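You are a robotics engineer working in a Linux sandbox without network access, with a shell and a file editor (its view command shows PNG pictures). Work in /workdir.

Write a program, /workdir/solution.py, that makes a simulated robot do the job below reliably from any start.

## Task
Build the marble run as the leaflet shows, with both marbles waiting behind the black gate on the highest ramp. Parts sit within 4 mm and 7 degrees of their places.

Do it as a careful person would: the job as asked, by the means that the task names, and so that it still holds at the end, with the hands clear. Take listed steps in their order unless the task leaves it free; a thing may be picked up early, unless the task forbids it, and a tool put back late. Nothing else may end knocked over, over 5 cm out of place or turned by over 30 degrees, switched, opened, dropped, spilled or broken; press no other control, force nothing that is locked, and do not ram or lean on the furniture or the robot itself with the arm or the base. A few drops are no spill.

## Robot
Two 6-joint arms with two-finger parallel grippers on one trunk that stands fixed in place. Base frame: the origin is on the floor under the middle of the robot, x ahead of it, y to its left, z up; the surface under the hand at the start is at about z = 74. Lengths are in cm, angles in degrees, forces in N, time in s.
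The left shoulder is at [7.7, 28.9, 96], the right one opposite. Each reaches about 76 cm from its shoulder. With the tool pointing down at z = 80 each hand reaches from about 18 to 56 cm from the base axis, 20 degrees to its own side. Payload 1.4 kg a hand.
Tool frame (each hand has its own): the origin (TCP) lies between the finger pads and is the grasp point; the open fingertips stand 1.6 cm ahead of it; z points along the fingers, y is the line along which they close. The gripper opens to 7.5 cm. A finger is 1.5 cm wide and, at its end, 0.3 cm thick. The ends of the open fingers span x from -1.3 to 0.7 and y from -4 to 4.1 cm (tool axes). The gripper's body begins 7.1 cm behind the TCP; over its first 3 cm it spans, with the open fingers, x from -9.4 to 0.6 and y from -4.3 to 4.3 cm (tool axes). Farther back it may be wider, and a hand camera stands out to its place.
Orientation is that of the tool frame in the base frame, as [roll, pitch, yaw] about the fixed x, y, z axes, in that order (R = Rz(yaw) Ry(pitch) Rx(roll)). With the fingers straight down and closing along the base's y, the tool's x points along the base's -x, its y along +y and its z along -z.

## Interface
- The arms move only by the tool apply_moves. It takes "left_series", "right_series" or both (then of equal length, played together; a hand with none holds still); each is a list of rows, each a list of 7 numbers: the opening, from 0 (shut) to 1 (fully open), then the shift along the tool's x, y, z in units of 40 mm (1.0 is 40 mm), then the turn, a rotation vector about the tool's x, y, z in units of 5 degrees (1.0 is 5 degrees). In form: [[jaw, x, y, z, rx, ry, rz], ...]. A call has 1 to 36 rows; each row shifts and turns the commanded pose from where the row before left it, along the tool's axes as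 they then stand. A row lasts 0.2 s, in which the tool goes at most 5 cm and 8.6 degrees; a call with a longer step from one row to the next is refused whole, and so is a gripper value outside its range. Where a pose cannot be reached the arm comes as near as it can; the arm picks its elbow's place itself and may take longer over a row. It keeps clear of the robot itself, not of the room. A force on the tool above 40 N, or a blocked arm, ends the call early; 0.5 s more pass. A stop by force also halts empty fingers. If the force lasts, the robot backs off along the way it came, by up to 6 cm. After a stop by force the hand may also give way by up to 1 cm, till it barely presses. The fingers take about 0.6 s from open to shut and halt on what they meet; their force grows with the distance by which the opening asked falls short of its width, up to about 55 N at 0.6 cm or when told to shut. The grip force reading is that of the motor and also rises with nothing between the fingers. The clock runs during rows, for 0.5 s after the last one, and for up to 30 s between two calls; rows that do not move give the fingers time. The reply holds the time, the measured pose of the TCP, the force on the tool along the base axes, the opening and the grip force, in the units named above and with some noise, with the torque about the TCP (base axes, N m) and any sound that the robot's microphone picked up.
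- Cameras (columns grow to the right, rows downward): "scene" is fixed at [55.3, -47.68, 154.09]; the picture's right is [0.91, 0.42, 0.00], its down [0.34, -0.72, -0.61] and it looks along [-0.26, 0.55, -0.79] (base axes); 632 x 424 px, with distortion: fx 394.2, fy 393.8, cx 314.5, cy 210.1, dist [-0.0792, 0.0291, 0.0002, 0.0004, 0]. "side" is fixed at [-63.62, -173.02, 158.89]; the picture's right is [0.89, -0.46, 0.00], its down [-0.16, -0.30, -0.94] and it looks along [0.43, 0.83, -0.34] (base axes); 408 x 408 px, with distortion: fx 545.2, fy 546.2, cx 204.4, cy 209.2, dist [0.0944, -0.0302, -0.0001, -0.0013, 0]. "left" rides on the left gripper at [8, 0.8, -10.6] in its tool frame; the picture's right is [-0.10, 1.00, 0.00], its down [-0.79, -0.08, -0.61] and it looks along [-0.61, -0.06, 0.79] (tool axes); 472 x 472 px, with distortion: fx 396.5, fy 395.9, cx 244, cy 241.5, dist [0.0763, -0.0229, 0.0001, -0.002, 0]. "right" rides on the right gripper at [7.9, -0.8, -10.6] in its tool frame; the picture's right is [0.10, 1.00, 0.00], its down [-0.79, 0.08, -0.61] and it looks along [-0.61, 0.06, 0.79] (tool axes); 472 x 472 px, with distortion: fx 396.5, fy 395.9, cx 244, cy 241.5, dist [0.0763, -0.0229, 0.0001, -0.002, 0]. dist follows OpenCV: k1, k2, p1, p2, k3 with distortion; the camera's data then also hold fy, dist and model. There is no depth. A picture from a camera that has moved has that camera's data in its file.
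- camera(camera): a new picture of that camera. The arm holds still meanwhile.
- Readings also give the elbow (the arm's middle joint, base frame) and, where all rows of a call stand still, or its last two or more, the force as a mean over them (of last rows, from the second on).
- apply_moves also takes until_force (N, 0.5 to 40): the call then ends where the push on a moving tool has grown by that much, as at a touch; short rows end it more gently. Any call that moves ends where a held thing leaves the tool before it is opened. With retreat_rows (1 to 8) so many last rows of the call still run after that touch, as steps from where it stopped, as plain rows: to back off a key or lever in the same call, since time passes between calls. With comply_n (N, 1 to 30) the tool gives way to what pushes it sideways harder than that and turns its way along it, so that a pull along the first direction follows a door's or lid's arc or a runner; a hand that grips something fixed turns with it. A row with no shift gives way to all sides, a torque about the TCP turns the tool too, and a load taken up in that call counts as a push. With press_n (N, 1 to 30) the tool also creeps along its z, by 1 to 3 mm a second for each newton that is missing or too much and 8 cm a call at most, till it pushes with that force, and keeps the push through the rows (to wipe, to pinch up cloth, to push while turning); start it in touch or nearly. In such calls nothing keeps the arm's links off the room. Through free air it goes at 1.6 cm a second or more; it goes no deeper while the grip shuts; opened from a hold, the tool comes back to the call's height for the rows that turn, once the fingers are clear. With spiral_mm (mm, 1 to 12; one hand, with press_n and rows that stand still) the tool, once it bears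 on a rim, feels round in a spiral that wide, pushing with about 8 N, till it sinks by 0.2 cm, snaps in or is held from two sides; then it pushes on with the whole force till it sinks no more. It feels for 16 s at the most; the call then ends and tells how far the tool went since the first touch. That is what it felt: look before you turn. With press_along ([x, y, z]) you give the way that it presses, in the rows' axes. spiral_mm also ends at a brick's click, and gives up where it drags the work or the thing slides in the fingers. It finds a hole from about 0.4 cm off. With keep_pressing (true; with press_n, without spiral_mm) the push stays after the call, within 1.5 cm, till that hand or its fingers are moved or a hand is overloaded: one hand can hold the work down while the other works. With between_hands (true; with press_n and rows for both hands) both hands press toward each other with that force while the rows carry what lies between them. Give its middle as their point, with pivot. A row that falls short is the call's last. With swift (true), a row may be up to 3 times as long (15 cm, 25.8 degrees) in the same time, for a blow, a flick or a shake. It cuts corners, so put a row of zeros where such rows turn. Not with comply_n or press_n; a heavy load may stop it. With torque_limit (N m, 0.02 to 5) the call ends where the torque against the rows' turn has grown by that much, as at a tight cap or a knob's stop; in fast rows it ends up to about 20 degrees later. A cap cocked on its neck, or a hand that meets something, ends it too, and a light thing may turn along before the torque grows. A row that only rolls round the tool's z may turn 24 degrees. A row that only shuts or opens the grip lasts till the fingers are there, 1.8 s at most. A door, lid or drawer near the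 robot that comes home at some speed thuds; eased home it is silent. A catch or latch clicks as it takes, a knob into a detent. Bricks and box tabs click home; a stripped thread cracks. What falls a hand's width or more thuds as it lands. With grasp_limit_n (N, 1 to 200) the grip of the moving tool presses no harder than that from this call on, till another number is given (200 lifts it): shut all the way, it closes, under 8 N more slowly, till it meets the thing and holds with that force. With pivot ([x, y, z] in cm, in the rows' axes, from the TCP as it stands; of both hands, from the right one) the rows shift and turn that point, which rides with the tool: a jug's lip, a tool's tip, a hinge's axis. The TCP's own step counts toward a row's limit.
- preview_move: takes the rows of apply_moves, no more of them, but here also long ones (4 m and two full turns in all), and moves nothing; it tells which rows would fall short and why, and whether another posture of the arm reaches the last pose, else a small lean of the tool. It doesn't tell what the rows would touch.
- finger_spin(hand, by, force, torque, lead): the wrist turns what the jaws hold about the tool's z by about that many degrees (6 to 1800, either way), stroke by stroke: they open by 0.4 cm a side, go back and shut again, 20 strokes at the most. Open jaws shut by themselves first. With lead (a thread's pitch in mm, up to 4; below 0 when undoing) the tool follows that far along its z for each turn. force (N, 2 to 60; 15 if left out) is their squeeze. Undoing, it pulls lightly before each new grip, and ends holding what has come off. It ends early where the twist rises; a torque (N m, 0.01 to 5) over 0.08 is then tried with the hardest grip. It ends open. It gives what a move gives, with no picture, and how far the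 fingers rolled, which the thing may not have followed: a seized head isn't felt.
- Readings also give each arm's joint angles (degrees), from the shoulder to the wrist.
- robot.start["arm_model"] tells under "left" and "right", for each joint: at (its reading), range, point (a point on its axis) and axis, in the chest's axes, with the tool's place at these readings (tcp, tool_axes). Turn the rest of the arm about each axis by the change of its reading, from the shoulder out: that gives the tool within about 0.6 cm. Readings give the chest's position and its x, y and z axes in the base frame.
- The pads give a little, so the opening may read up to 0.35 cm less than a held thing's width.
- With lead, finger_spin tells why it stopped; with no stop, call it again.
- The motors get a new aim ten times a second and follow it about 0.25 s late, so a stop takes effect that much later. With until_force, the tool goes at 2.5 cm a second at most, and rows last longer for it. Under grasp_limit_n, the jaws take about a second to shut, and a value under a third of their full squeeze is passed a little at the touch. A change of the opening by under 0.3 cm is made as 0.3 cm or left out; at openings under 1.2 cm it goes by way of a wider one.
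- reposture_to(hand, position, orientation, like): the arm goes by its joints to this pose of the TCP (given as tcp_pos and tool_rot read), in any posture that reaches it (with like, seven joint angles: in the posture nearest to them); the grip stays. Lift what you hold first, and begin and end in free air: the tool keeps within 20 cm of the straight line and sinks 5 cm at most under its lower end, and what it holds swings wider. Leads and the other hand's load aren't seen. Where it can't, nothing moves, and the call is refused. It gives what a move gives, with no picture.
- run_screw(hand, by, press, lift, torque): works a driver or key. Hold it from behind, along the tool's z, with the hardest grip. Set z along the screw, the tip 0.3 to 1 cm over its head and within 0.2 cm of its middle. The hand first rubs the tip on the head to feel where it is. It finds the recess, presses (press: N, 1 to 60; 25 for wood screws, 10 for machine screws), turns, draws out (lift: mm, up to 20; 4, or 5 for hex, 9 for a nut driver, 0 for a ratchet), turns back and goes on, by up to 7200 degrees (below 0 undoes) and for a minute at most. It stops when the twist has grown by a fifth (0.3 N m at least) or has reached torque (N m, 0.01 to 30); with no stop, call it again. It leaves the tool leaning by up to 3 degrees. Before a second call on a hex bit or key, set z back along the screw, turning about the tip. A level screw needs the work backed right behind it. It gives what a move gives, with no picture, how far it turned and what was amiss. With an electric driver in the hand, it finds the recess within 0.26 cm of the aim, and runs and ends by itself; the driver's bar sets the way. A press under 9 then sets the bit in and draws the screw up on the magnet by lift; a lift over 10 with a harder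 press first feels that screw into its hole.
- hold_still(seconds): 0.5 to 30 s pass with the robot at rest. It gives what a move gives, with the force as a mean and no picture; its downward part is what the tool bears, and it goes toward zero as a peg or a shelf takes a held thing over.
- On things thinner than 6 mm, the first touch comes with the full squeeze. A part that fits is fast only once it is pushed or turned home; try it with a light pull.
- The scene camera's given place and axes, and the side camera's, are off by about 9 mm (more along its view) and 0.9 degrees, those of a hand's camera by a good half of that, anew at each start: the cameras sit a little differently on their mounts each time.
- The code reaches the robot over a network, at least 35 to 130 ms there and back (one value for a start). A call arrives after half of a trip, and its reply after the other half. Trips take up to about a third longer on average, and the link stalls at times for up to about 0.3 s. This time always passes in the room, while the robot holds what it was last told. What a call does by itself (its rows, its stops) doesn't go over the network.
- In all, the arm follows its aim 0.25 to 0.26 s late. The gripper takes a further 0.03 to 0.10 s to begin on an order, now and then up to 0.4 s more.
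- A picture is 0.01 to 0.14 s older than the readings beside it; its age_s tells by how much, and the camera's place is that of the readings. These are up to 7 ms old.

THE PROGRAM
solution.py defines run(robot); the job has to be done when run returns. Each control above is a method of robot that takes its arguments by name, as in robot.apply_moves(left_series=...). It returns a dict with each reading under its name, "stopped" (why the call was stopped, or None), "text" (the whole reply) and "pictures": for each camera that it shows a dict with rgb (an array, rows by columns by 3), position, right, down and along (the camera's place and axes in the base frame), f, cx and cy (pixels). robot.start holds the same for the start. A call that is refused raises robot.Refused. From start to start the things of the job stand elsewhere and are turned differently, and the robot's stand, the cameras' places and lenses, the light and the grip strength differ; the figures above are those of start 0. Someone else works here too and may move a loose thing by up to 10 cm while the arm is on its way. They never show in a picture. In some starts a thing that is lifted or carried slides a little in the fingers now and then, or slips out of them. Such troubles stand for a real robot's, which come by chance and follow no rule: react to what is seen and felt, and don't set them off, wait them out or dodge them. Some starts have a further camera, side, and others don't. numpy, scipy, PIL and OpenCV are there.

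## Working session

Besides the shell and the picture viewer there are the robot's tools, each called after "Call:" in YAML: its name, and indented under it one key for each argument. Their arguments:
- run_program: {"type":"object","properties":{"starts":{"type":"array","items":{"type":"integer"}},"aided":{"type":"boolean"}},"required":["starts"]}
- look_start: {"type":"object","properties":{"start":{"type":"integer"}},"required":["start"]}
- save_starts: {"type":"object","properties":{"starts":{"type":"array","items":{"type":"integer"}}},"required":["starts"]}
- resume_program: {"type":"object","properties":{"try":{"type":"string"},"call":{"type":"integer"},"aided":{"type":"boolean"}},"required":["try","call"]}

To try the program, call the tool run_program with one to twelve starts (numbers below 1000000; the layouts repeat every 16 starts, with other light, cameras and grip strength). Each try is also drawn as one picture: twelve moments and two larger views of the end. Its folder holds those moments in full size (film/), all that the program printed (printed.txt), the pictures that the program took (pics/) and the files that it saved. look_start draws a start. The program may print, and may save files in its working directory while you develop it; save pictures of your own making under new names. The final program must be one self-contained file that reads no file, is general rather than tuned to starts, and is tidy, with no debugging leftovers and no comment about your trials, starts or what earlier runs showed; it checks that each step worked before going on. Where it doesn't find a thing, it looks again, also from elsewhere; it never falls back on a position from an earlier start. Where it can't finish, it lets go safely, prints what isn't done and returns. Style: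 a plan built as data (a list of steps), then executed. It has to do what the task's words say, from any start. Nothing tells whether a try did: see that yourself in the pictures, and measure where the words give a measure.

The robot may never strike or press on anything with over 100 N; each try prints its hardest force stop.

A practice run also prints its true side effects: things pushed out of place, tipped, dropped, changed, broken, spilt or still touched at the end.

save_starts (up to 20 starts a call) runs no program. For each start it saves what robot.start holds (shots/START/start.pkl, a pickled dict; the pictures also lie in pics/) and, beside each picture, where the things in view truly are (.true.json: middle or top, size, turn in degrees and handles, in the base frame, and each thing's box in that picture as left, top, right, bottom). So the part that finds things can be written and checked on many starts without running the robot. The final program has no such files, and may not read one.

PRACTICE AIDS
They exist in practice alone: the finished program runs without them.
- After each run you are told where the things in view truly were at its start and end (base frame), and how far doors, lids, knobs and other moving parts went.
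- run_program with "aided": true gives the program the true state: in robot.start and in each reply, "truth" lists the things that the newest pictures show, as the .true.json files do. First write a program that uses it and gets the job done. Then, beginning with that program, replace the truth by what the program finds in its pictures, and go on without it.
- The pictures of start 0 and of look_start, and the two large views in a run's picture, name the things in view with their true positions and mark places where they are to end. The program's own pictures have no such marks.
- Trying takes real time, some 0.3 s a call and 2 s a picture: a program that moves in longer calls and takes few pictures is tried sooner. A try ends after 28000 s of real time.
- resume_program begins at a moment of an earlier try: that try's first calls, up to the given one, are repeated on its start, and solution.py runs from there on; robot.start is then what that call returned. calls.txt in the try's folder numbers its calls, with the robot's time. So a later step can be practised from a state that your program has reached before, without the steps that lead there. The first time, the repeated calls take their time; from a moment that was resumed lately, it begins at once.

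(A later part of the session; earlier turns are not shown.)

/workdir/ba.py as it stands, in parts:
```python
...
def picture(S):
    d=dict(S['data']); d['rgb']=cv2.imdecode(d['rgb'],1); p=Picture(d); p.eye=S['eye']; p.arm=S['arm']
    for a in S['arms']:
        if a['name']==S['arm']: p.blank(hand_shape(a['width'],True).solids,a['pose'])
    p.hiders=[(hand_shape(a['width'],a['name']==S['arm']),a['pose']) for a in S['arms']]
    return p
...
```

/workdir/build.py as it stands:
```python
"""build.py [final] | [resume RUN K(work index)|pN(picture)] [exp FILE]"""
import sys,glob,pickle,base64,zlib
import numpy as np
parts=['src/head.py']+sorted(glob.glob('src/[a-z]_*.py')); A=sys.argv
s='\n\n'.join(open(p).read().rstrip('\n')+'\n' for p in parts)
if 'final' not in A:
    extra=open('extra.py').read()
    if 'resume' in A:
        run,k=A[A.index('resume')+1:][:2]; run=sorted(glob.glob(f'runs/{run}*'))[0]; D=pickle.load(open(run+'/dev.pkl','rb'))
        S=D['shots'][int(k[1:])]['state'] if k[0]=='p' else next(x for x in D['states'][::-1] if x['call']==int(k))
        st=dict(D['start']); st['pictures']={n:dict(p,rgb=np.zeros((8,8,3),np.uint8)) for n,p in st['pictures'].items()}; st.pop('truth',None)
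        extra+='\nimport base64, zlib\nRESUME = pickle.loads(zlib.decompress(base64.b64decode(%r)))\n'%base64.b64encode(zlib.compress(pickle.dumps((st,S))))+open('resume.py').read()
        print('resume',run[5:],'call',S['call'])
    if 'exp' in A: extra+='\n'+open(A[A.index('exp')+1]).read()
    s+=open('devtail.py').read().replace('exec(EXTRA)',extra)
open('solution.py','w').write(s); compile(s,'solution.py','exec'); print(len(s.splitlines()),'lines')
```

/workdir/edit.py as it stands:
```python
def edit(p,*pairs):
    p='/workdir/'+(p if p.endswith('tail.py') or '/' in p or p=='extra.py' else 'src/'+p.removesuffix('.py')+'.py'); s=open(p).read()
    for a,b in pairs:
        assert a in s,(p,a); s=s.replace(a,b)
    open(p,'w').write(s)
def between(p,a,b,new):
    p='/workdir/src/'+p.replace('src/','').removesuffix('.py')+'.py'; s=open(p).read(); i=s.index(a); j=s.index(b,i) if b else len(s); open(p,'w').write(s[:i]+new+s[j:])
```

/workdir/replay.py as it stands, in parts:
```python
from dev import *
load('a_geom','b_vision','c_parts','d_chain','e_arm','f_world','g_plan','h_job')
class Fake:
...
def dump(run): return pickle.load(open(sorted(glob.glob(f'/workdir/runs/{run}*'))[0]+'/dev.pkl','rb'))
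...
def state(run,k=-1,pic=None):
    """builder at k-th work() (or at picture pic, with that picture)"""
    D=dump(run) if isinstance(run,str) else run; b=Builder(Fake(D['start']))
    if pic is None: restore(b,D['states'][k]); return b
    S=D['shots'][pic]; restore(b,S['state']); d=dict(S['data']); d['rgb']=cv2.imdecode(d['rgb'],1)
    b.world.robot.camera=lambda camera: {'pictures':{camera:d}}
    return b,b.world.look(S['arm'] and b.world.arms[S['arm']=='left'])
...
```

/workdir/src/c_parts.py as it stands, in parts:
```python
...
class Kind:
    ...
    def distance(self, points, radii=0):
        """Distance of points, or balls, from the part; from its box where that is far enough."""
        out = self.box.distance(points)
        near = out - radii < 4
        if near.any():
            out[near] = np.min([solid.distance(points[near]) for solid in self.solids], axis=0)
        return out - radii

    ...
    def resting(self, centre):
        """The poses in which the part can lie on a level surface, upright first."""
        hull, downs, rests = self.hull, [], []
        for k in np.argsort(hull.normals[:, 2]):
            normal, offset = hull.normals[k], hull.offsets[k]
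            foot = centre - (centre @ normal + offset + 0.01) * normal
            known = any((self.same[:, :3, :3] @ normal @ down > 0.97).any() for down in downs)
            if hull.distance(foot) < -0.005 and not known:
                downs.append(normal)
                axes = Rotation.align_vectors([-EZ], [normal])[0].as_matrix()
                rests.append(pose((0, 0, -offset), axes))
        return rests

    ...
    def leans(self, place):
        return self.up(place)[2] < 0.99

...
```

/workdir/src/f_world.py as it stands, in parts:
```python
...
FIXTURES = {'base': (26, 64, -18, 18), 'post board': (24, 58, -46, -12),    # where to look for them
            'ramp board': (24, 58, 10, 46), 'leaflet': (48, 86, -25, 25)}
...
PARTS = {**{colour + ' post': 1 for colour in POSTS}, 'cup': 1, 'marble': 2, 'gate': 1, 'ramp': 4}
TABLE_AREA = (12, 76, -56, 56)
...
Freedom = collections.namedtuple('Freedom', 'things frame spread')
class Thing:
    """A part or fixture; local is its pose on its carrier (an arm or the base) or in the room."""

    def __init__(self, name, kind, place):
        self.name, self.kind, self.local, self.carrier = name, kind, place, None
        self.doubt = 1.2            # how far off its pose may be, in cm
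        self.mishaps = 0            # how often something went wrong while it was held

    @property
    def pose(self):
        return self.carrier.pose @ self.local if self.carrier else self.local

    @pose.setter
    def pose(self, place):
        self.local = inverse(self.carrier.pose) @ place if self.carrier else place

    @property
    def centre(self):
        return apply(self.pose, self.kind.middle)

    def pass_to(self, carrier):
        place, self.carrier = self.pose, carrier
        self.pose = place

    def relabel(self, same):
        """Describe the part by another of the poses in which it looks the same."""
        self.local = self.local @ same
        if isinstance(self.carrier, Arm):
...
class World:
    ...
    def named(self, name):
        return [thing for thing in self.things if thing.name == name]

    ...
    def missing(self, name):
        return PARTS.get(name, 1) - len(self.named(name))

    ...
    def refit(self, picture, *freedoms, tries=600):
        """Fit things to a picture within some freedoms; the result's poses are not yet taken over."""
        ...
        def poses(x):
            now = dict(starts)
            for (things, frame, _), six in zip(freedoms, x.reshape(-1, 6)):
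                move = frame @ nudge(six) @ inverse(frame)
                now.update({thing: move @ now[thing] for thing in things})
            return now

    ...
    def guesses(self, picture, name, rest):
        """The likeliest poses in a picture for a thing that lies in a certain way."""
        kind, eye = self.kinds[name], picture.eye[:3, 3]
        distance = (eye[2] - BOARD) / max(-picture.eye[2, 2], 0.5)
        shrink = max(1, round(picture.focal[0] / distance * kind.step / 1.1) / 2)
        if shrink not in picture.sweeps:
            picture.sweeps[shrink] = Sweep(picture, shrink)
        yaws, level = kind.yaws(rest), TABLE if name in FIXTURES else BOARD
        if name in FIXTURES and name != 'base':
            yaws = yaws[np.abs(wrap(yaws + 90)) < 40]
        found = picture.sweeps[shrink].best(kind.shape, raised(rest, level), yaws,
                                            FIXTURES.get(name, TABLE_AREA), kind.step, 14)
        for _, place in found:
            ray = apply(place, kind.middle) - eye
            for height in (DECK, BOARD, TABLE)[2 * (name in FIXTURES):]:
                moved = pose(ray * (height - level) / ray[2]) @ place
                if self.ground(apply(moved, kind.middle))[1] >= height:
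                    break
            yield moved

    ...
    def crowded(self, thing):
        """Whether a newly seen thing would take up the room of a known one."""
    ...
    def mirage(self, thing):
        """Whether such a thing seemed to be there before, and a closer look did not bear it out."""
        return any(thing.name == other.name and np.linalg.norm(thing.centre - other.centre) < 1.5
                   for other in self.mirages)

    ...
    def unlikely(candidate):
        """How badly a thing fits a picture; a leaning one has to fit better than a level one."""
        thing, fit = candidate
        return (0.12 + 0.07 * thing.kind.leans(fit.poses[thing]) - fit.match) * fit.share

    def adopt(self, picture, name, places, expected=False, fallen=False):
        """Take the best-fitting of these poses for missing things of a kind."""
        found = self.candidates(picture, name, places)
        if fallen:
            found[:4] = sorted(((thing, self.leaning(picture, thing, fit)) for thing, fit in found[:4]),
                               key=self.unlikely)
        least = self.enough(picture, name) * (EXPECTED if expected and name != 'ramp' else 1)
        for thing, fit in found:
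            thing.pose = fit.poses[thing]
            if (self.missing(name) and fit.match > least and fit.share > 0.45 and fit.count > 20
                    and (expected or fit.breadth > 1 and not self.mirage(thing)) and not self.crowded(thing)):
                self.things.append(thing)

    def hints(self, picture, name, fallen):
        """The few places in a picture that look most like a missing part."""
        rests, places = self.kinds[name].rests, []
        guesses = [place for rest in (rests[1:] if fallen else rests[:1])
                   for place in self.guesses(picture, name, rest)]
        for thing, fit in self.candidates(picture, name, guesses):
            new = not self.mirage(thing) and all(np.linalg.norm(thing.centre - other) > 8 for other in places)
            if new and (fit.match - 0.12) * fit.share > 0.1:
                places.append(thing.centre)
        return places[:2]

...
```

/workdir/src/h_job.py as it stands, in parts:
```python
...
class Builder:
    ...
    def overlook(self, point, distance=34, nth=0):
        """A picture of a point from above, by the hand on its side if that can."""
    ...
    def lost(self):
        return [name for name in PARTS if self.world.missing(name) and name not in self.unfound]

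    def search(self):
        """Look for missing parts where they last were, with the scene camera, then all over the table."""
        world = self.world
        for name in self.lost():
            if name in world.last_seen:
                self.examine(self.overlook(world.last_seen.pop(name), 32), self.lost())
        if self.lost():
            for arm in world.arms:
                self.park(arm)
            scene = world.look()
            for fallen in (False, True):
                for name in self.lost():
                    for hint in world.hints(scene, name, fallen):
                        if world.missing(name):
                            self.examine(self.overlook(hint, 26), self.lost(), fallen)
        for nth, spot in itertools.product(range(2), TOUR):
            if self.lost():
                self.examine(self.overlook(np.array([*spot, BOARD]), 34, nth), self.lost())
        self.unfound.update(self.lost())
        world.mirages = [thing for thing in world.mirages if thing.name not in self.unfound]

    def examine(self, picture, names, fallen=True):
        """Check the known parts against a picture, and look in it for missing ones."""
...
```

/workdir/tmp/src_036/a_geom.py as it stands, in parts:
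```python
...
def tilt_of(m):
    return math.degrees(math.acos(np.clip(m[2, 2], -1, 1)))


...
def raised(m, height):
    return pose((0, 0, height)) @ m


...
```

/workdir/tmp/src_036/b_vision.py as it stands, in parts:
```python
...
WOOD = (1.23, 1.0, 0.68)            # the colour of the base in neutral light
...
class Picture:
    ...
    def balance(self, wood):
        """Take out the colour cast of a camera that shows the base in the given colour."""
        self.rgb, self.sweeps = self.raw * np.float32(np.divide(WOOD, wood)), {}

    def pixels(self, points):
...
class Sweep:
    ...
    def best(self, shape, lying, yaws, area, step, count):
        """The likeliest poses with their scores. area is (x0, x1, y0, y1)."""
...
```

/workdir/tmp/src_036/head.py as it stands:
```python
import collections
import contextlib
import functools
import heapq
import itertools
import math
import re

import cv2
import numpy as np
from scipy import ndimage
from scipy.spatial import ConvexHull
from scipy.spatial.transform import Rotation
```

```bash
cd /workdir && cp -r src tmp/src_040 && cat > tmp/e1.py <<'E'
from edit import *
edit('b_vision',
("""    @property
    def breadth(self):""",
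'''    @property
    def proof(self):
        """The match, or less if only edges of one direction bear it out, as on a table's edge."""
        if not self.count:
            return 0.0
        doubled = (self.outlines[0].normals @ (1, 1j)) ** 2
        across = (doubled * np.exp(-1j * np.angle(doubled.sum()))).real < 0.5
        weights = self.outlines[0].weights * across
        return min(self.match, 1.55 * (weights @ self.hits[0]) / (weights.sum() + 1))

    @property
    def breadth(self):'''),
("""        self.rgb, self.sweeps = self.raw * np.float32(np.divide(WOOD, wood)), {}
""","""        self.rgb, self.sweeps, self.guesses = self.raw * np.float32(np.divide(WOOD, wood)), {}, {}
"""))
edit('c_parts',
("""            if hull.distance(foot) < -0.005 and not known:
""","""            if hull.distance(foot) < -0.005 and not known and not (rests and -offset > 5):
"""))
edit('f_world',
("""        found = picture.sweeps[shrink].best(kind.shape, raised(rest, level), yaws,
                                            FIXTURES.get(name, TABLE_AREA), kind.step, 14)
        for _, place in found:
""","""        if (name, id(rest)) not in picture.guesses:
            picture.guesses[name, id(rest)] = picture.sweeps[shrink].best(
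                kind.shape, raised(rest, level), yaws, FIXTURES.get(name, TABLE_AREA), kind.step, 14)
        for _, place in picture.guesses[name, id(rest)]:
"""),
("""        return (0.12 + 0.07 * thing.kind.leans(fit.poses[thing]) - fit.match) * fit.share
""","""        return (0.12 + 0.07 * thing.kind.leans(fit.poses[thing]) - (fit.match + fit.proof) / 2) * fit.share
"""),
("""            if (self.missing(name) and fit.match > least and fit.share > 0.45 and fit.count > 20
                    and (expected or fit.breadth > 1 and not self.mirage(thing)) and not self.crowded(thing)):
                self.things.append(thing)
""","""            if self.missing(name) and fit.match > least and fit.share > 0.45 and fit.count > 20:
                credible = expected or name in FIXTURES or (fit.proof > least and fit.breadth > 1)
                if credible and (expected or not self.mirage(thing)) and not self.crowded(thing):
                    self.things.append(thing)
"""),
("""            if new and (fit.match - 0.12) * fit.share > 0.1:""","""            if new and (fit.proof - 0.12) * fit.share > 0.1:"""))
edit('h_job',
("""self.examine(self.overlook(hint, 26), self.lost(), fallen)""","""self.examine(self.overlook(hint, 26), self.lost())"""))
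E
python3 tmp/e1.py && cat > tmp/c3.py <<'E'
from replay import *
import time
D=dump('040_start126')
b,p=state(D,pic=179); w=b.world
for fallen in (False,True):
    t0=time.time(); print(fallen,[h.round(1) for h in w.hints(p,'ramp',fallen)],time.time()-t0)
for n in (170,178,181,182):
    b,p=state(D,pic=n); w=b.world; w.things=[t for t in w.things if t.name!='ramp' or t.carrier]; t0=time.time()
    print(n,w.missing('ramp'),end=' '); b.examine(p,['ramp']); print([(t.centre.round(1),round(tilt_of(t.pose))) for t in w.named('ramp') if not t.carrier],time.time()-t0)
E
python3 tmp/c3.py
```

```text
False [array([65.8, 37.6, 77.2]), array([70.6,  6.4, 77.2])] 7.0788493156433105
True [array([66.3, 41.2, 75.5]), array([16.5,  0.3, 75.9])] 32.36307120323181
170 1 [] 51.158637046813965
178 1 [] 57.914432764053345
181 1 [(array([66.2, 41.3, 75.5]), 155)] 20.655571222305298
182 1 [] 32.615806579589844
```

```bash
cd /workdir && cat > tmp/c4.py <<'E'
from replay import *
R=collections.defaultdict(list)
for run in sys.argv[1:]:
  D=dump(run)
  for n,S in D['shots'].items():
    F=[f for f in S['fits'] if len(f['names'])==1 and f['names'][0] in PARTS and f['match']>(0.45 if S['arm'] else 0.27) and f['share']>0.45]
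    if not F or n>200 or (S['arm'] and n>16 and n%3): continue
    F.sort(key=lambda f:-f['match']); b,p=state(D,pic=n); w=b.world; done=[]
    if not S['arm']: p.eye=S['eye']
    for f in F:
        name=f['names'][0]; t=Thing(name,w.kinds[name],f['poses'][0])
        if any(np.linalg.norm(t.centre-c)<2 and nm==name for nm,c in done): continue
        done.append((name,t.centre)); keep=w.things; w.things=[x for x in keep if x.name!=name or np.linalg.norm(x.centre-t.centre)>2]
        g=w.refit(p,Freedom([t],t.pose,[1e-3]*6),tries=0); w.things=keep
        T=[x for x in S['truth'] if name.split()[0] in x['name'] and 'board' not in x['name'] and 'run' not in x['name']]; d=min([np.linalg.norm(t.centre-x['centre']) for x in T],default=99)
        R[name.split()[-1],bool(S['arm']),d<(3 if S['arm'] else 5)].append((g.match,g.proof))
for k in sorted(R):
    a=np.array(R[k]); r=a[:,1]/a[:,0].clip(0.01); print(k,len(a),'match',np.percentile(a[:,0],[0,20,50]).round(2),'proof',np.percentile(a[:,1],[0,20,50,100]).round(2),'ratio',np.percentile(r,[0,10,50]).round(2))
E
python3 tmp/c4.py 038_start112 038_start114 038_start126 2>&1 | tail -30
```

```text
('cup', False, np.True_) 6 match [0.37 0.41 0.43] proof [0.37 0.41 0.43 0.47] ratio [1. 1. 1.]
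('cup', True, np.True_) 18 match [0.12 0.58 0.64] proof [0.05 0.58 0.64 0.76] ratio [0.3  0.85 1.  ]
('gate', True, np.True_) 18 match [0.03 0.29 0.7 ] proof [0.01 0.16 0.65 0.88] ratio [0.03 0.28 1.  ]
('marble', False, np.True_) 12 match [0.67 0.78 0.82] proof [0.67 0.78 0.82 0.9 ] ratio [1. 1. 1.]
('marble', True, np.True_) 15 match [0.62 0.71 0.82] proof [0.62 0.71 0.82 0.92] ratio [1. 1. 1.]
('post', False, np.True_) 24 match [0.42 0.51 0.54] proof [0.02 0.49 0.54 0.71] ratio [0.03 1.   1.  ]
('post', True, np.True_) 66 match [0.04 0.62 0.75] proof [0.03 0.58 0.75 0.97] ratio [0.12 0.97 1.  ]
('ramp', False, np.False_) 11 match [0.33 0.33 0.37] proof [0.02 0.02 0.16 0.46] ratio [0.05 0.05 0.41]
('ramp', False, np.True_) 4 match [0.46 0.48 0.5 ] proof [0.4  0.42 0.45 0.54] ratio [0.77 0.81 0.95]
('ramp', True, np.False_) 5 match [0.45 0.47 0.47] proof [0.02 0.02 0.04 0.45] ratio [0.04 0.04 0.07]
('ramp', True, np.True_) 68 match [0.17 0.59 0.73] proof [0.17 0.59 0.73 0.89] ratio [0.65 1.   1.  ]
```

```bash
cd /workdir && cat resume.py; python3 build.py resume 040_start126 419
```

```text
_init = Builder.__init__
def _resumed(b, robot):
    st, S = RESUME; robot.start = st; keep = Arm.resync; Arm.resync = lambda a: None
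    _init(b, robot); Arm.resync = keep; DEV['calls'], DEV['pics'] = S['call'], S['pic']; DEV['start'] = st
    w = b.world; w.things = [Thing(t['name'], w.kinds[t['name']], t['local']) for t in S['things']]
    for t, d in zip(w.things, S['things']):
        c = d['carrier']; vars(t).update(d); t.carrier = None if c is None else w.things[c] if isinstance(c, int) else w.arms[c == 'left']
    for a, d in zip(w.arms, S['arms']): vars(a).update(d); a.grasp = a.grasp and Grasp(*a.grasp)
    b.checked = set(S.get('checked', S['built']))
    for k, v in S.get('woods', {}).items(): w.woods[k and w.arms[k == 'left']] = v
    b.built = {k: w.things[i] for k, i in S['built'].items()}; DEV['builder'] = b; DEV['world'] = w
Builder.__init__ = _resumed
Builder.survey = lambda b: None
resume 040_start126 call 419
2833 lines
```

Call:
resume_program:
  try: "040_start126"
  call: 419
  aided: true

```text
start 126: the program ran to its end; ended at 1329 s after 170 calls; force stops 0; side effects: none; picture: runs/041_start126/film.png
truly, at the start (base frame, cm): marble run base middle [47.4, 8.7, 75.5], turned -37.0 degrees; catch cup middle [41.8, -15.8, 76.3], turned -101.0 degrees; red post middle [55.1, -17.8, 83.2], turned -101.0 degrees; wooden ramp middle [35.9, 35.4, 78.4], turned -85.0 degrees; yellow post middle [53.7, -25.2, 81.4], turned -101.0 degrees; wooden ramp middle [42.3, 36.0, 78.4], turned -85.0 degrees; green post middle [49.2, -16.7, 79.6], turned -101.0 degrees; wooden ramp middle [48.6, 36.6, 78.4], turned -85.0 degrees; blue post middle [47.8, -24.1, 77.8], turned -101.0 degrees; wooden ramp middle [66.3, 40.2, 75.5], turned -88.0 degrees; start gate middle [40.3, -23.6, 76.7], turned -101.0 degrees; glass marble middle [36.7, -10.8, 76.1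], turned -38.0 degrees; glass marble middle [34.6, -22.5, 76.1], turned 53.0 degrees; ramp board middle [44.7, 36.2, 75.6], turned -85.0 degrees; post board middle [43.6, -19.7, 75.1], turned -101.0 degrees
truly, at the end (base frame, cm): marble run base middle [47.4, 8.7, 75.5], turned -37.0 degrees; catch cup middle [56.3, 10.3, 78.0], turned -64.0 degrees; red post middle [51.8, 12.9, 82.9], turned -37.0 degrees; wooden ramp middle [43.6, 13.6, 88.8], turned -127.0 degrees; yellow post middle [43.3, 13.1, 81.1], turned -37.0 degrees; wooden ramp middle [42.5, 4.8, 85.2], turned -37.0 degrees; green post middle [43.0, 4.5, 79.3], turned -37.0 degrees; wooden ramp middle [51.2, 3.7, 81.6], turned 53.0 degrees; blue post middle [51.6, 4.2, 77.5], turned -37.0 degrees; wooden ramp middle [52.3, 12.5, 92.4], turned 143.0 degrees; start gate middle [49.6, 14.6, 93.4], turned -37.0 degrees; glass marble middle [52.7, 12.2, 93.3], turned 107.0 degrees; glass marble middle [50.6, 13.5, 93.0], turned -10.0 degrees
ramp on the red post: the ramp is not where it was
The marble run is built.
[589c 232p 141s] end, robot time 1329.1
```

```bash
cd /workdir && ./lg 041_start126 | cut -c1-210 | head -70; python3 build.py
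```

```text
[419c 168p 2s] WORK ramp on the red post
[419c 168p 2s] route ramp [18.56 -14.11 77.26] None
[419c 168p 3s] route ramp [18.56 -14.11 77.26] ['take right .4 [-6.8 -.8 5.6] [. .5 -.9]', 'pass left 3.7 [.6 . 3.5] [-.8 . -.6]', 'put left 2.3 [.6 . 3.5] [-.8 . -.6]']
[422c 169p 4s] forget ramp [18.56 -14.11 77.26]
[422c 169p 8s] TROUBLE the ramp is not where it was
[422c 169p 8s] WORK ramp on the red post
[430c 172p 79s] route ramp [66.26 41.35 75.6] ['take left .9 [. . .2] [-.3 . 1.]', 'pass right 4.6 [-5.2 . 4.4] [.8 . -.6]', 'pass left 3.4 [1.9 . 3.5] [-.3 . -.9]', 'put left 1.1 [1.9 . 3.5] [-.3 . -
[432c 173p 80s] loose ramp [66.12 41.25 75.66] .86/342 [-.14 -.1 .06 .54 .05 -.1]
[435c 174p 80s] loose ramp [66.12 41.35 75.7] .84/344 [. .09 .03 .54 .03 .14]
[441c 174p 80s] grip left 0 2.81
[443c 175p 80s] held by left .88/232 [-.06 -.01 .07 .28 .6 -.27]
[443c 175p 80s] WORK ramp on the red post
[443c 175p 96s] route ramp [66.1 41.34 79.54] ['pass right 4.6 [-5.2 . 4.4] [.8 . -.6]', 'pass left 3.4 [1.9 . 3.5] [-.3 . -.9]', 'put left 1.1 [1.9 . 3.5] [-.3 . -.9]']
[446c 176p 97s] held by left .88/233 [-.01 -.01 .02 .24 .04 -.4]
[448c 177p 97s] held by right .73/287 [.21 -.22 .03 .09 -.44 -.17]
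[450c 178p 98s] held by right .68/341 [-.05 .03 -.03 -.15 -.03 -.17]
[452c 178p 98s] grip right 0 3.74
[453c 178p 98s] grip left 6.22 6.21
[456c 179p 98s] held by right .70/326 [-.09 -. -.03 .26 -.09 .31]
[456c 179p 98s] WORK ramp on the red post
[456c 179p 99s] route ramp [27.78 4.35 106.02] ['pass left 3.4 [1.9 . 3.5] [-.3 . -.9]', 'put left 1.1 [1.9 . 3.5] [-.3 . -.9]']
[458c 180p 99s] held by right .68/327 [-.05 .01 .05 .19 .24 .35]
[460c 181p 100s] held by left .61/381 [.29 .01 .25 -.1 .11 -.05]
[462c 182p 101s] held by left .68/381 [.01 .07 -.11 -.73 .42 .46]
[464c 182p 101s] grip left 0 3.74
[465c 182p 101s] grip right 7.1 7.13
[468c 183p 101s] held by left .64/334 [.02 . -.08 .13 .73 .07]
[468c 183p 101s] WORK ramp on the red post
[468c 183p 102s] route ramp [35.71 12.06 103.58] ['put left 1.0 [2. . 3.4] [-.4 -. -.9]']
[490c 194p 110s] lined up h 2.33 [-.04 -. .46 -.27 -.43] bias [. . -.] TRUE [1.79 6.1 18.1] yaw -180 tilt 1 err [-.13 -.06 -.02]
[495c 196p 112s] pressed to -.40: h .07 F [.3 -.4 .1] slid [. -. .] TRUE [1.73 6.18 15.9] yaw -180 tilt 1 err [-.07 -.04 -.08]
[495c 196p 112s] entered h .07 TRUE [1.73 6.18 15.9] yaw -180 tilt 1 err [-.07 -.04 -.08]
[496c 196p 112s] grip left 7.1 7.16
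[498c 197p 113s] CHECK ramp on the red post right .68/1097/0.3 .78/384/1.0 .78/384/1.0 [.04 -.15 .07 .31 -.88 -.11] TRUE [1.71 6.04 15.9] yaw -180 tilt 1 err [-.11 -.04 -.15]
[498c 197p 113s] WORK gate
[498c 197p 114s] route gate [41.07 -23.39 76.77] ['take left 3.9 [-1. . 4.] [.9 . -.5]', 'put left 2.2 [-1. . 4.] [.9 . -.5]']
[501c 198p 115s] loose gate [40.84 -23.46 77.] .85/94 [.04 -.01 -.01 -.14 -.1 -.01]
[503c 199p 115s] loose gate [40.76 -23.39 77.05] .55/106 [.02 -.09 -.08 .37 -.1 .3]
[506c 199p 115s] grip left 0 2.29
[508c 200p 115s] held by left .64/69 [-.13 -.02 -.02 .22 .15 -.64]
[508c 200p 115s] WORK gate
[508c 200p 116s] route gate [40.76 -23.31 81.26] ['put left 2.3 [-1. . 4.] [.9 . -.5]']
[511c 201p 116s] side views 27 ray [.78 -.61 -.13] [-12. -21. 8.] [-12. -21. 8.]
[526c 211p 121s] lined up h 2.22 [-.01 .03 -.03 -.91 .54] bias [.1 -.09 -.07] TRUE [-1.65 6.02 19.] yaw -1 tilt 0 err [.01 .01 -.14]
[533c 215p 123s] pressed to -.40: h .07 F [-.6 -.3 -1.] slid [-.01 .04 -.36] TRUE [-1.55 6.22 16.8] yaw -1 tilt 1 err [.12 -.07 -.05]
[533c 215p 123s] entered h .07 TRUE [-1.55 6.22 16.8] yaw -1 tilt 1 err [.12 -.07 -.05]
[534c 215p 123s] resync right
[536c 215p 124s] grip left 6.0 6.0
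[538c 216p 124s] CHECK gate askew .60/268/0.1 .65/83/0.6 .81/84/0.6 [-.97 -.04 .06 .71 10. .25] TRUE [-1.85 6.12 16.8] yaw 0 tilt 4 err [-.1 .03 -.08]
[538c 216p 124s] WORK gate
[540c 217p 125s] CHECK gate right .66/1650/0.5 .71/84/0.7 .74/84/0.7 [-.05 -.01 -.02 1.22 2.39 -.2] TRUE [-1.85 6.12 16.8] yaw 0 tilt 4 err [-.01 -.11 -.09]
[540c 217p 125s] WORK first marble
[540c 217p 125s] route marble [35.01 -22.42 76.1] ['take right 1.8 [-.2 . .9] [. . -1.]', 'put right 2.9 [-.2 . .9] [. . -1.]']
[543c 218p 126s] loose marble [34.9 -22.22 75.78] .84/51 [.16 -.03 -.26 . . .03]
[545c 219p 126s] loose marble [34.97 -22.25 75.77] .85/51 [.01 -. -.01 -. . -.]
[547c 219p 126s] grip right 0 2.38
[549c 220p 126s] held by right .91/36 [.23 -. -.39 . .04 .]
[549c 220p 126s] WORK first marble
[549c 220p 126s] route marble [34.73 -22.08 80.54] ['put right 3.3 [.1 . .6] [. . -1.]']
[558c 224p 129s] lined up h -.22 [-.08 .05 -.76 -.46 -.82] bias [. . .] TRUE [3.11 5.85 18.] yaw 162 tilt 58 err [.05 .15 -.08]
[559c 224p 129s] grip right 4.5 4.47
[561c 225p 129s] CHECK first marble right .57/338/0.1 .75/27/0.5 .86/25/0.5 [-.01 .58 .11 -. -. -.] TRUE [-.33 5.76 16.4] yaw 26 tilt 125 err [-.01 .21 -.21]
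[561c 225p 129s] WORK second marble
[561c 225p 130s] route marble [37.11 -10.84 76.06] ['take left 2.4 [-.2 . .9] [. . -1.]', 'put left 2.5 [-.2 . .9] [. . -1.]']
[565c 226p 131s] loose marble [37.18 -10.44 76.] .78/51 [-.19 .49 -.27 . . .03]
[568c 227p 131s] loose marble [37.15 -10.41 76.05] .69/51 [-.01 . .11 -. . -.01]
[572c 227p 131s] grip left 0 2.38
[574c 228p 131s] held by left .81/35 [.21 -.01 -.05 . .2 .]
[574c 228p 131s] WORK second marble
[574c 228p 132s] route marble [37.43 -9.86 80.17] ['put left 2.4 [. . 1.] [-. . -1.]']
2817 lines
```

Call:
run_program:
  starts: [116,117,119,121,123,125]
  aided: true

```text
start 116: the program ran to its end; ended at 1674 s after 713 calls; force stops 0; side effects: none; picture: runs/042_start116/film.png
truly, at the start (base frame, cm): marble run base middle [42.1, -7.0, 75.5], turned -71.0 degrees; catch cup middle [36.4, -31.7, 76.3], turned 124.0 degrees; red post middle [48.8, -32.4, 83.2], turned -91.0 degrees; wooden ramp middle [32.2, 23.0, 78.4], turned -101.0 degrees; yellow post middle [48.7, -39.9, 81.4], turned -91.0 degrees; wooden ramp middle [38.5, 21.7, 78.4], turned -101.0 degrees; green post middle [42.8, -32.3, 79.6], turned -91.0 degrees; wooden ramp middle [44.6, 15.8, 78.1], turned -96.0 degrees; blue post middle [42.7, -39.8, 77.8], turned -91.0 degrees; wooden ramp middle [51.1, 19.3, 78.4], turned -101.0 degrees; start gate middle [35.1, -40.6, 76.7], turned -91.0 degrees; glass marble middle [28.0, -31.5, 76.3], turned -91.0 degrees; glass marble middle [27.9, -38.5, 76.3], turned -91.0 degrees; ramp board middle [40.9, 21.3, 75.6], turned -101.0 degrees; post board middle [37.7, -36.2, 75.1], turned -91.0 degrees; marble run leaflet middle [72.3, -13.2, 87.3], turned -77.0 degrees
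truly, at the end (base frame, cm): marble run base middle [42.1, -7.0, 75.5], turned -71.0 degrees; catch cup middle [50.4, -10.6, 78.0], turned 7.0 degrees; red post middle [48.2, -6.1, 82.9], turned -71.0 degrees; wooden ramp middle [42.5, -13.2, 81.6], turned 19.0 degrees; yellow post middle [41.2, -1.0, 81.1], turned 19.0 degrees; wooden ramp middle [35.9, -7.4, 85.2], turned -72.0 degrees; green post middle [36.1, -8.0, 79.3], turned -71.0 degrees; wooden ramp middle [48.3, -6.7, 92.4], turned 109.0 degrees; blue post middle [43.1, -13.0, 77.5], turned -71.0 degrees; wooden ramp middle [41.8, -0.8, 88.8], turned -161.0 degrees; start gate middle [47.3, -3.3, 93.4], turned -71.0 degrees; glass marble middle [48.7, -7.0, 93.3], turned -134.0 degrees; glass marble middle [48.0, -4.7, 93.0], turned 124.0 degrees
The marble run is built.
[713c 258p 236s] end, robot time 1674.3

start 117: the program ran to its end; ended at 1033 s after 446 calls; force stops 0; side effects: none; picture: runs/042_start117/film.png
truly, at the start (base frame, cm): marble run base middle [34.1, 2.8, 75.5], turned 60.0 degrees; catch cup middle [32.3, -20.5, 76.3], turned -102.0 degrees; red post middle [45.6, -22.9, 83.2], turned -102.0 degrees; wooden ramp middle [24.5, 27.6, 78.4], turned -83.0 degrees; yellow post middle [44.0, -30.2, 81.4], turned -102.0 degrees; wooden ramp middle [30.9, 28.4, 78.4], turned -83.0 degrees; green post middle [39.8, -21.6, 79.6], turned -102.0 degrees; wooden ramp middle [37.2, 29.2, 78.4], turned -83.0 degrees; blue post middle [38.6, -25.4, 77.8], turned -14.0 degrees; wooden ramp middle [43.6, 30.0, 78.4], turned -83.0 degrees; start gate middle [30.6, -28.3, 76.7], turned -102.0 degrees; glass marble middle [25.4, -17.9, 76.3], turned -102.0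 degrees; glass marble middle [23.9, -24.7, 76.3], turned -102.0 degrees; post board middle [34.0, -24.4, 75.1], turned -102.0 degrees; ramp board middle [33.2, 28.7, 75.6], turned -83.0 degrees; marble run leaflet middle [70.2, 0.6, 87.3], turned -80.0 degrees
truly, at the end (base frame, cm): marble run base middle [34.1, 2.8, 75.5], turned 60.0 degrees; catch cup middle [31.3, 11.4, 78.0], turned 107.0 degrees; red post middle [29.4, 6.7, 82.9], turned 150.0 degrees; wooden ramp middle [29.6, 7.2, 92.4], turned -120.0 degrees; yellow post middle [30.2, -1.9, 81.1], turned -30.0 degrees; wooden ramp middle [29.7, -1.6, 88.8], turned -30.0 degrees; green post middle [38.8, -1.0, 79.3], turned -30.0 degrees; wooden ramp middle [38.5, -1.6, 85.2], turned 60.0 degrees; blue post middle [37.9, 7.5, 77.5], turned -120.0 degrees; wooden ramp middle [38.4, 7.3, 81.6], turned 150.0 degrees; start gate middle [28.0, 4.1, 93.4], turned -120.0 degrees; glass marble middle [29.9, 7.6, 93.3], turned 146.0 degrees; glass marble middle [28.6, 5.5, 93.0], turned -157.0 degrees
The marble run is built.
[446c 162p 166s] end, robot time 1032.7

start 119: the program ran to its end; ended at 1089 s after 474 calls; force stops 0; side effects: none; picture: runs/042_start119/film.png
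truly, at the start (base frame, cm): marble run base middle [37.7, -8.2, 75.5], turned -23.0 degrees; catch cup middle [31.3, -30.5, 76.3], turned -3.0 degrees; red post middle [43.6, -28.9, 83.2], turned -77.0 degrees; wooden ramp middle [22.5, 18.3, 78.4], turned -92.0 degrees; yellow post middle [45.3, -36.2, 81.4], turned -77.0 degrees; wooden ramp middle [28.9, 18.1, 78.4], turned -92.0 degrees; green post middle [37.7, -30.2, 79.6], turned -77.0 degrees; wooden ramp middle [35.3, 17.9, 78.4], turned -92.0 degrees; blue post middle [39.5, -37.5, 77.8], turned -77.0 degrees; wooden ramp middle [41.7, 17.6, 78.4], turned -92.0 degrees; start gate middle [32.4, -40.3, 76.7], turned -77.0 degrees; glass marble middle [23.2, -33.2, 76.3], turned -77.0 degrees; glass marble middle [26.8, -40.0, 76.1], turned -37.0 degrees; post board middle [33.8, -35.3, 75.1], turned -77.0 degrees; ramp board middle [31.3, 18.0, 75.6], turned -92.0 degrees; marble run leaflet middle [68.3, -11.7, 87.3], turned -90.0 degrees
truly, at the end (base frame, cm): marble run base middle [37.7, -8.2, 75.5], turned -23.0 degrees; catch cup middle [45.8, -4.5, 78.0], turned -128.0 degrees; red post middle [41.0, -3.0, 82.9], turned -23.0 degrees; wooden ramp middle [42.6, -12.0, 81.6], turned 67.0 degrees; yellow post middle [32.6, -4.9, 81.1], turned 67.0 degrees; wooden ramp middle [33.9, -13.1, 85.2], turned -23.0 degrees; green post middle [34.5, -13.4, 79.3], turned -23.0 degrees; wooden ramp middle [32.8, -4.4, 88.8], turned -113.0 degrees; blue post middle [42.8, -11.5, 77.5], turned -113.0 degrees; wooden ramp middle [41.5, -3.3, 92.4], turned 157.0 degrees; start gate middle [38.3, -2.0, 93.4], turned -23.0 degrees; glass marble middle [42.1, -3.1, 93.3], turned 90.0 degrees; glass marble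 middle [39.7, -2.6, 93.0], turned 113.0 degrees
blue post: the way to the blue post is not as planned
The marble run is built.
[474c 166p 202s] end, robot time 1088.5

start 121: the program ran to its end; ended at 1051 s after 500 calls; force stops 0; side effects: none; picture: runs/042_start121/film.png
truly, at the start (base frame, cm): marble run base middle [36.2, 4.3, 75.5], turned -38.0 degrees; catch cup middle [31.8, -21.7, 76.3], turned -100.0 degrees; red post middle [45.2, -23.5, 83.2], turned -100.0 degrees; wooden ramp middle [26.4, 30.3, 78.4], turned -87.0 degrees; yellow post middle [43.9, -30.9, 81.4], turned -100.0 degrees; wooden ramp middle [32.7, 30.6, 78.4], turned -87.0 degrees; green post middle [39.3, -22.5, 79.6], turned -100.0 degrees; wooden ramp middle [39.1, 30.9, 78.4], turned -87.0 degrees; blue post middle [37.0, -26.4, 77.8], turned 15.0 degrees; wooden ramp middle [45.5, 31.2, 78.4], turned -87.0 degrees; start gate middle [30.4, -29.6, 76.7], turned -100.0 degrees; glass marble middle [25.5, -17.4, 76.1], turned -2.0 degrees; glass marble middle [23.5, -26.3, 76.3], turned -100.0 degrees; post board middle [33.6, -25.6, 75.1], turned -100.0 degrees; ramp board middle [35.1, 30.7, 75.6], turned -87.0 degrees; marble run leaflet middle [70.1, 1.3, 87.3], turned -78.0 degrees
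truly, at the end (base frame, cm): marble run base middle [36.2, 4.3, 75.5], turned -38.0 degrees; catch cup middle [45.0, 5.9, 78.0], turned -49.0 degrees; red post middle [40.6, 8.4, 82.9], turned -38.0 degrees; wooden ramp middle [41.1, 8.0, 92.4], turned 143.0 degrees; yellow post middle [32.1, 8.7, 81.1], turned -128.0 degrees; wooden ramp middle [32.5, 9.2, 88.8], turned -128.0 degrees; green post middle [31.7, 0.1, 79.3], turned -38.0 degrees; wooden ramp middle [31.2, 0.5, 85.2], turned -38.0 degrees; blue post middle [40.3, -0.2, 77.5], turned 52.0 degrees; wooden ramp middle [40.0, -0.7, 81.6], turned 52.0 degrees; start gate middle [38.3, 10.1, 93.4], turned -37.0 degrees; glass marble middle [41.6, 8.0, 93.3], turned 10.0 degrees; glass marble middle [39.4, 9.0, 93.0], turned 117.0 degrees
The marble run is built.
[500c 193p 160s] end, robot time 1051.4

start 123: the program ran to its end; ended at 1124 s after 501 calls; force stops 0; side effects: none; picture: runs/042_start123/film.png
truly, at the start (base frame, cm): marble run base middle [42.7, -5.1, 75.5], turned -109.0 degrees; catch cup middle [35.7, -30.5, 76.3], turned -92.0 degrees; red post middle [49.2, -30.6, 83.2], turned -92.0 degrees; wooden ramp middle [27.4, 20.4, 78.4], turned -99.0 degrees; yellow post middle [48.8, -38.1, 81.4], turned -92.0 degrees; wooden ramp middle [33.8, 19.5, 78.4], turned -99.0 degrees; green post middle [43.2, -30.3, 79.6], turned -92.0 degrees; wooden ramp middle [40.1, 18.5, 78.4], turned -99.0 degrees; blue post middle [42.2, -34.4, 77.8], turned 161.0 degrees; wooden ramp middle [46.4, 17.5, 78.4], turned -99.0 degrees; start gate middle [35.3, -38.5, 76.7], turned -92.0 degrees; glass marble middle [25.9, -19.7, 75.2], turned -76.0 degrees; glass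 marble middle [28.1, -36.2, 76.3], turned -92.0 degrees; ramp board middle [36.1, 19.1, 75.6], turned -99.0 degrees; post board middle [38.0, -34.1, 75.1], turned -92.0 degrees
truly, at the end (base frame, cm): marble run base middle [42.7, -5.1, 75.5], turned -109.0 degrees; catch cup middle [47.0, -12.9, 78.0], turned -67.0 degrees; red post middle [48.1, -7.9, 82.9], turned -109.0 degrees; wooden ramp middle [39.3, -10.3, 81.6], turned -19.0 degrees; yellow post middle [45.6, 0.3, 81.1], turned -19.0 degrees; wooden ramp middle [37.5, -1.6, 85.2], turned -108.0 degrees; green post middle [37.3, -2.2, 79.3], turned -109.0 degrees; wooden ramp middle [46.1, 0.1, 88.8], turned 161.0 degrees; blue post middle [39.8, -10.5, 77.5], turned -19.0 degrees; wooden ramp middle [47.8, -8.5, 92.4], turned 71.0 degrees; start gate middle [49.0, -5.2, 93.4], turned 71.0 degrees; glass marble middle [48.0, -9.0, 93.3], turned -147.0 degrees; glass marble middle [48.2, -6.5, 93.0], turned 9.0 degrees
The marble run is built.
[501c 196p 207s] end, robot time 1123.8

start 125: the program ran to its end; ended at 939 s after 437 calls; force stops 0; side effects: none; picture: runs/042_start125/film.png
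truly, at the start (base frame, cm): marble run base middle [39.9, -3.1, 75.5], turned -92.0 degrees; catch cup middle [36.0, -32.4, 76.3], turned -90.0 degrees; red post middle [49.5, -31.9, 83.2], turned -90.0 degrees; wooden ramp middle [28.9, 21.3, 78.4], turned -93.0 degrees; yellow post middle [49.6, -39.4, 81.4], turned -90.0 degrees; wooden ramp middle [35.3, 21.1, 78.4], turned -93.0 degrees; green post middle [43.5, -31.9, 79.6], turned -90.0 degrees; wooden ramp middle [41.7, 20.8, 78.4], turned -93.0 degrees; blue post middle [43.6, -39.4, 77.8], turned -90.0 degrees; wooden ramp middle [49.6, 24.1, 78.1], turned 73.0 degrees; start gate middle [36.1, -40.4, 76.7], turned -90.0 degrees; glass marble middle [28.3, -19.3, 75.2], turned -36.0 degrees; glass marble middle [28.8, -38.5, 76.3], turned -90.0 degrees; post board middle [38.6, -35.9, 75.1], turned -90.0 degrees; ramp board middle [37.7, 21.0, 75.6], turned -93.0 degrees; marble run leaflet middle [73.2, -8.7, 87.3], turned -78.0 degrees
truly, at the end (base frame, cm): marble run base middle [39.9, -3.1, 75.5], turned -92.0 degrees; catch cup middle [46.2, -9.3, 78.0], turned 14.0 degrees; red post middle [45.9, -4.3, 82.9], turned -92.0 degrees; wooden ramp middle [33.9, -1.3, 85.2], turned -92.0 degrees; yellow post middle [41.1, 2.9, 81.1], turned -1.0 degrees; wooden ramp middle [41.7, 2.8, 88.8], turned 179.0 degrees; green post middle [33.9, -1.9, 79.3], turned -92.0 degrees; wooden ramp middle [45.9, -4.9, 92.4], turned 88.0 degrees; blue post middle [38.7, -9.1, 77.5], turned -92.0 degrees; wooden ramp middle [38.1, -9.1, 81.6], turned -2.0 degrees; start gate middle [45.9, -1.4, 93.4], turned 88.0 degrees; glass marble middle [46.0, -5.4, 93.3], turned 105.0 degrees; glass marble middle [45.8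, -2.9, 93.0], turned 125.0 degrees
The marble run is built.
[437c 160p 137s] end, robot time 939.0
```

```bash
cd /workdir; ls runs/042_start116 | head -20; ls runs/042_start116/film | head -20; cat st; ./st 042
```

```text
calls.txt
dev.pkl
film
film.png
log.txt
pics
printed.txt
solution.py
00_0s.png
01_48s.png
02_104s.png
03_167s.png
04_277s.png
05_389s.png
06_608s.png
07_845s.png
08_1044s.png
09_1222s.png
10_1504s.png
11_1674s.png
#!/usr/bin/env python3
"""st RUN: final accuracy per start from the run's last truth, and trouble counts"""
import sys,glob,re,collections
for d in sorted(glob.glob(f'/workdir/runs/{sys.argv[1]}*'),key=lambda d:int(d.split('start')[-1])):
    try: L=open(d+'/log.txt').read().split('\n')
    except OSError: print(d,'no log'); continue
    step=None; press=collections.Counter(); passes=0
    for l in L:
        if ' WORK ' in l: step=l.split('WORK ')[1]
        if 'lined up' in l: press[step]+=1
    print(d.split('/')[-1],'tries:',*[f"{k.replace('ramp on the ','r-').replace(' post','')}:{v}" for k,v in press.items() if v>1],'| troubles',sum('TROUBLE' in l for l in L),'stops',sum('STOP' in l for l in L),'forget',sum('forget' in l for l in L),L[-2][:40])
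042_start116 tries: r-blue:2 | troubles 1 stops 0 forget 0 [713c 258p 236s] end, robot time 1674.3
042_start117 tries: gate:2 | troubles 0 stops 0 forget 0 [446c 162p 166s] end, robot time 1032.7
042_start119 tries: | troubles 1 stops 0 forget 0 [474c 166p 202s] end, robot time 1088.5
042_start121 tries: red:2 gate:2 | troubles 0 stops 0 forget 0 [500c 193p 160s] end, robot time 1051.4
042_start123 tries: | troubles 0 stops 0 forget 0 [501c 196p 207s] end, robot time 1123.8
042_start125 tries: | troubles 0 stops 0 forget 0 [437c 160p 137s] end, robot time 939.0
```

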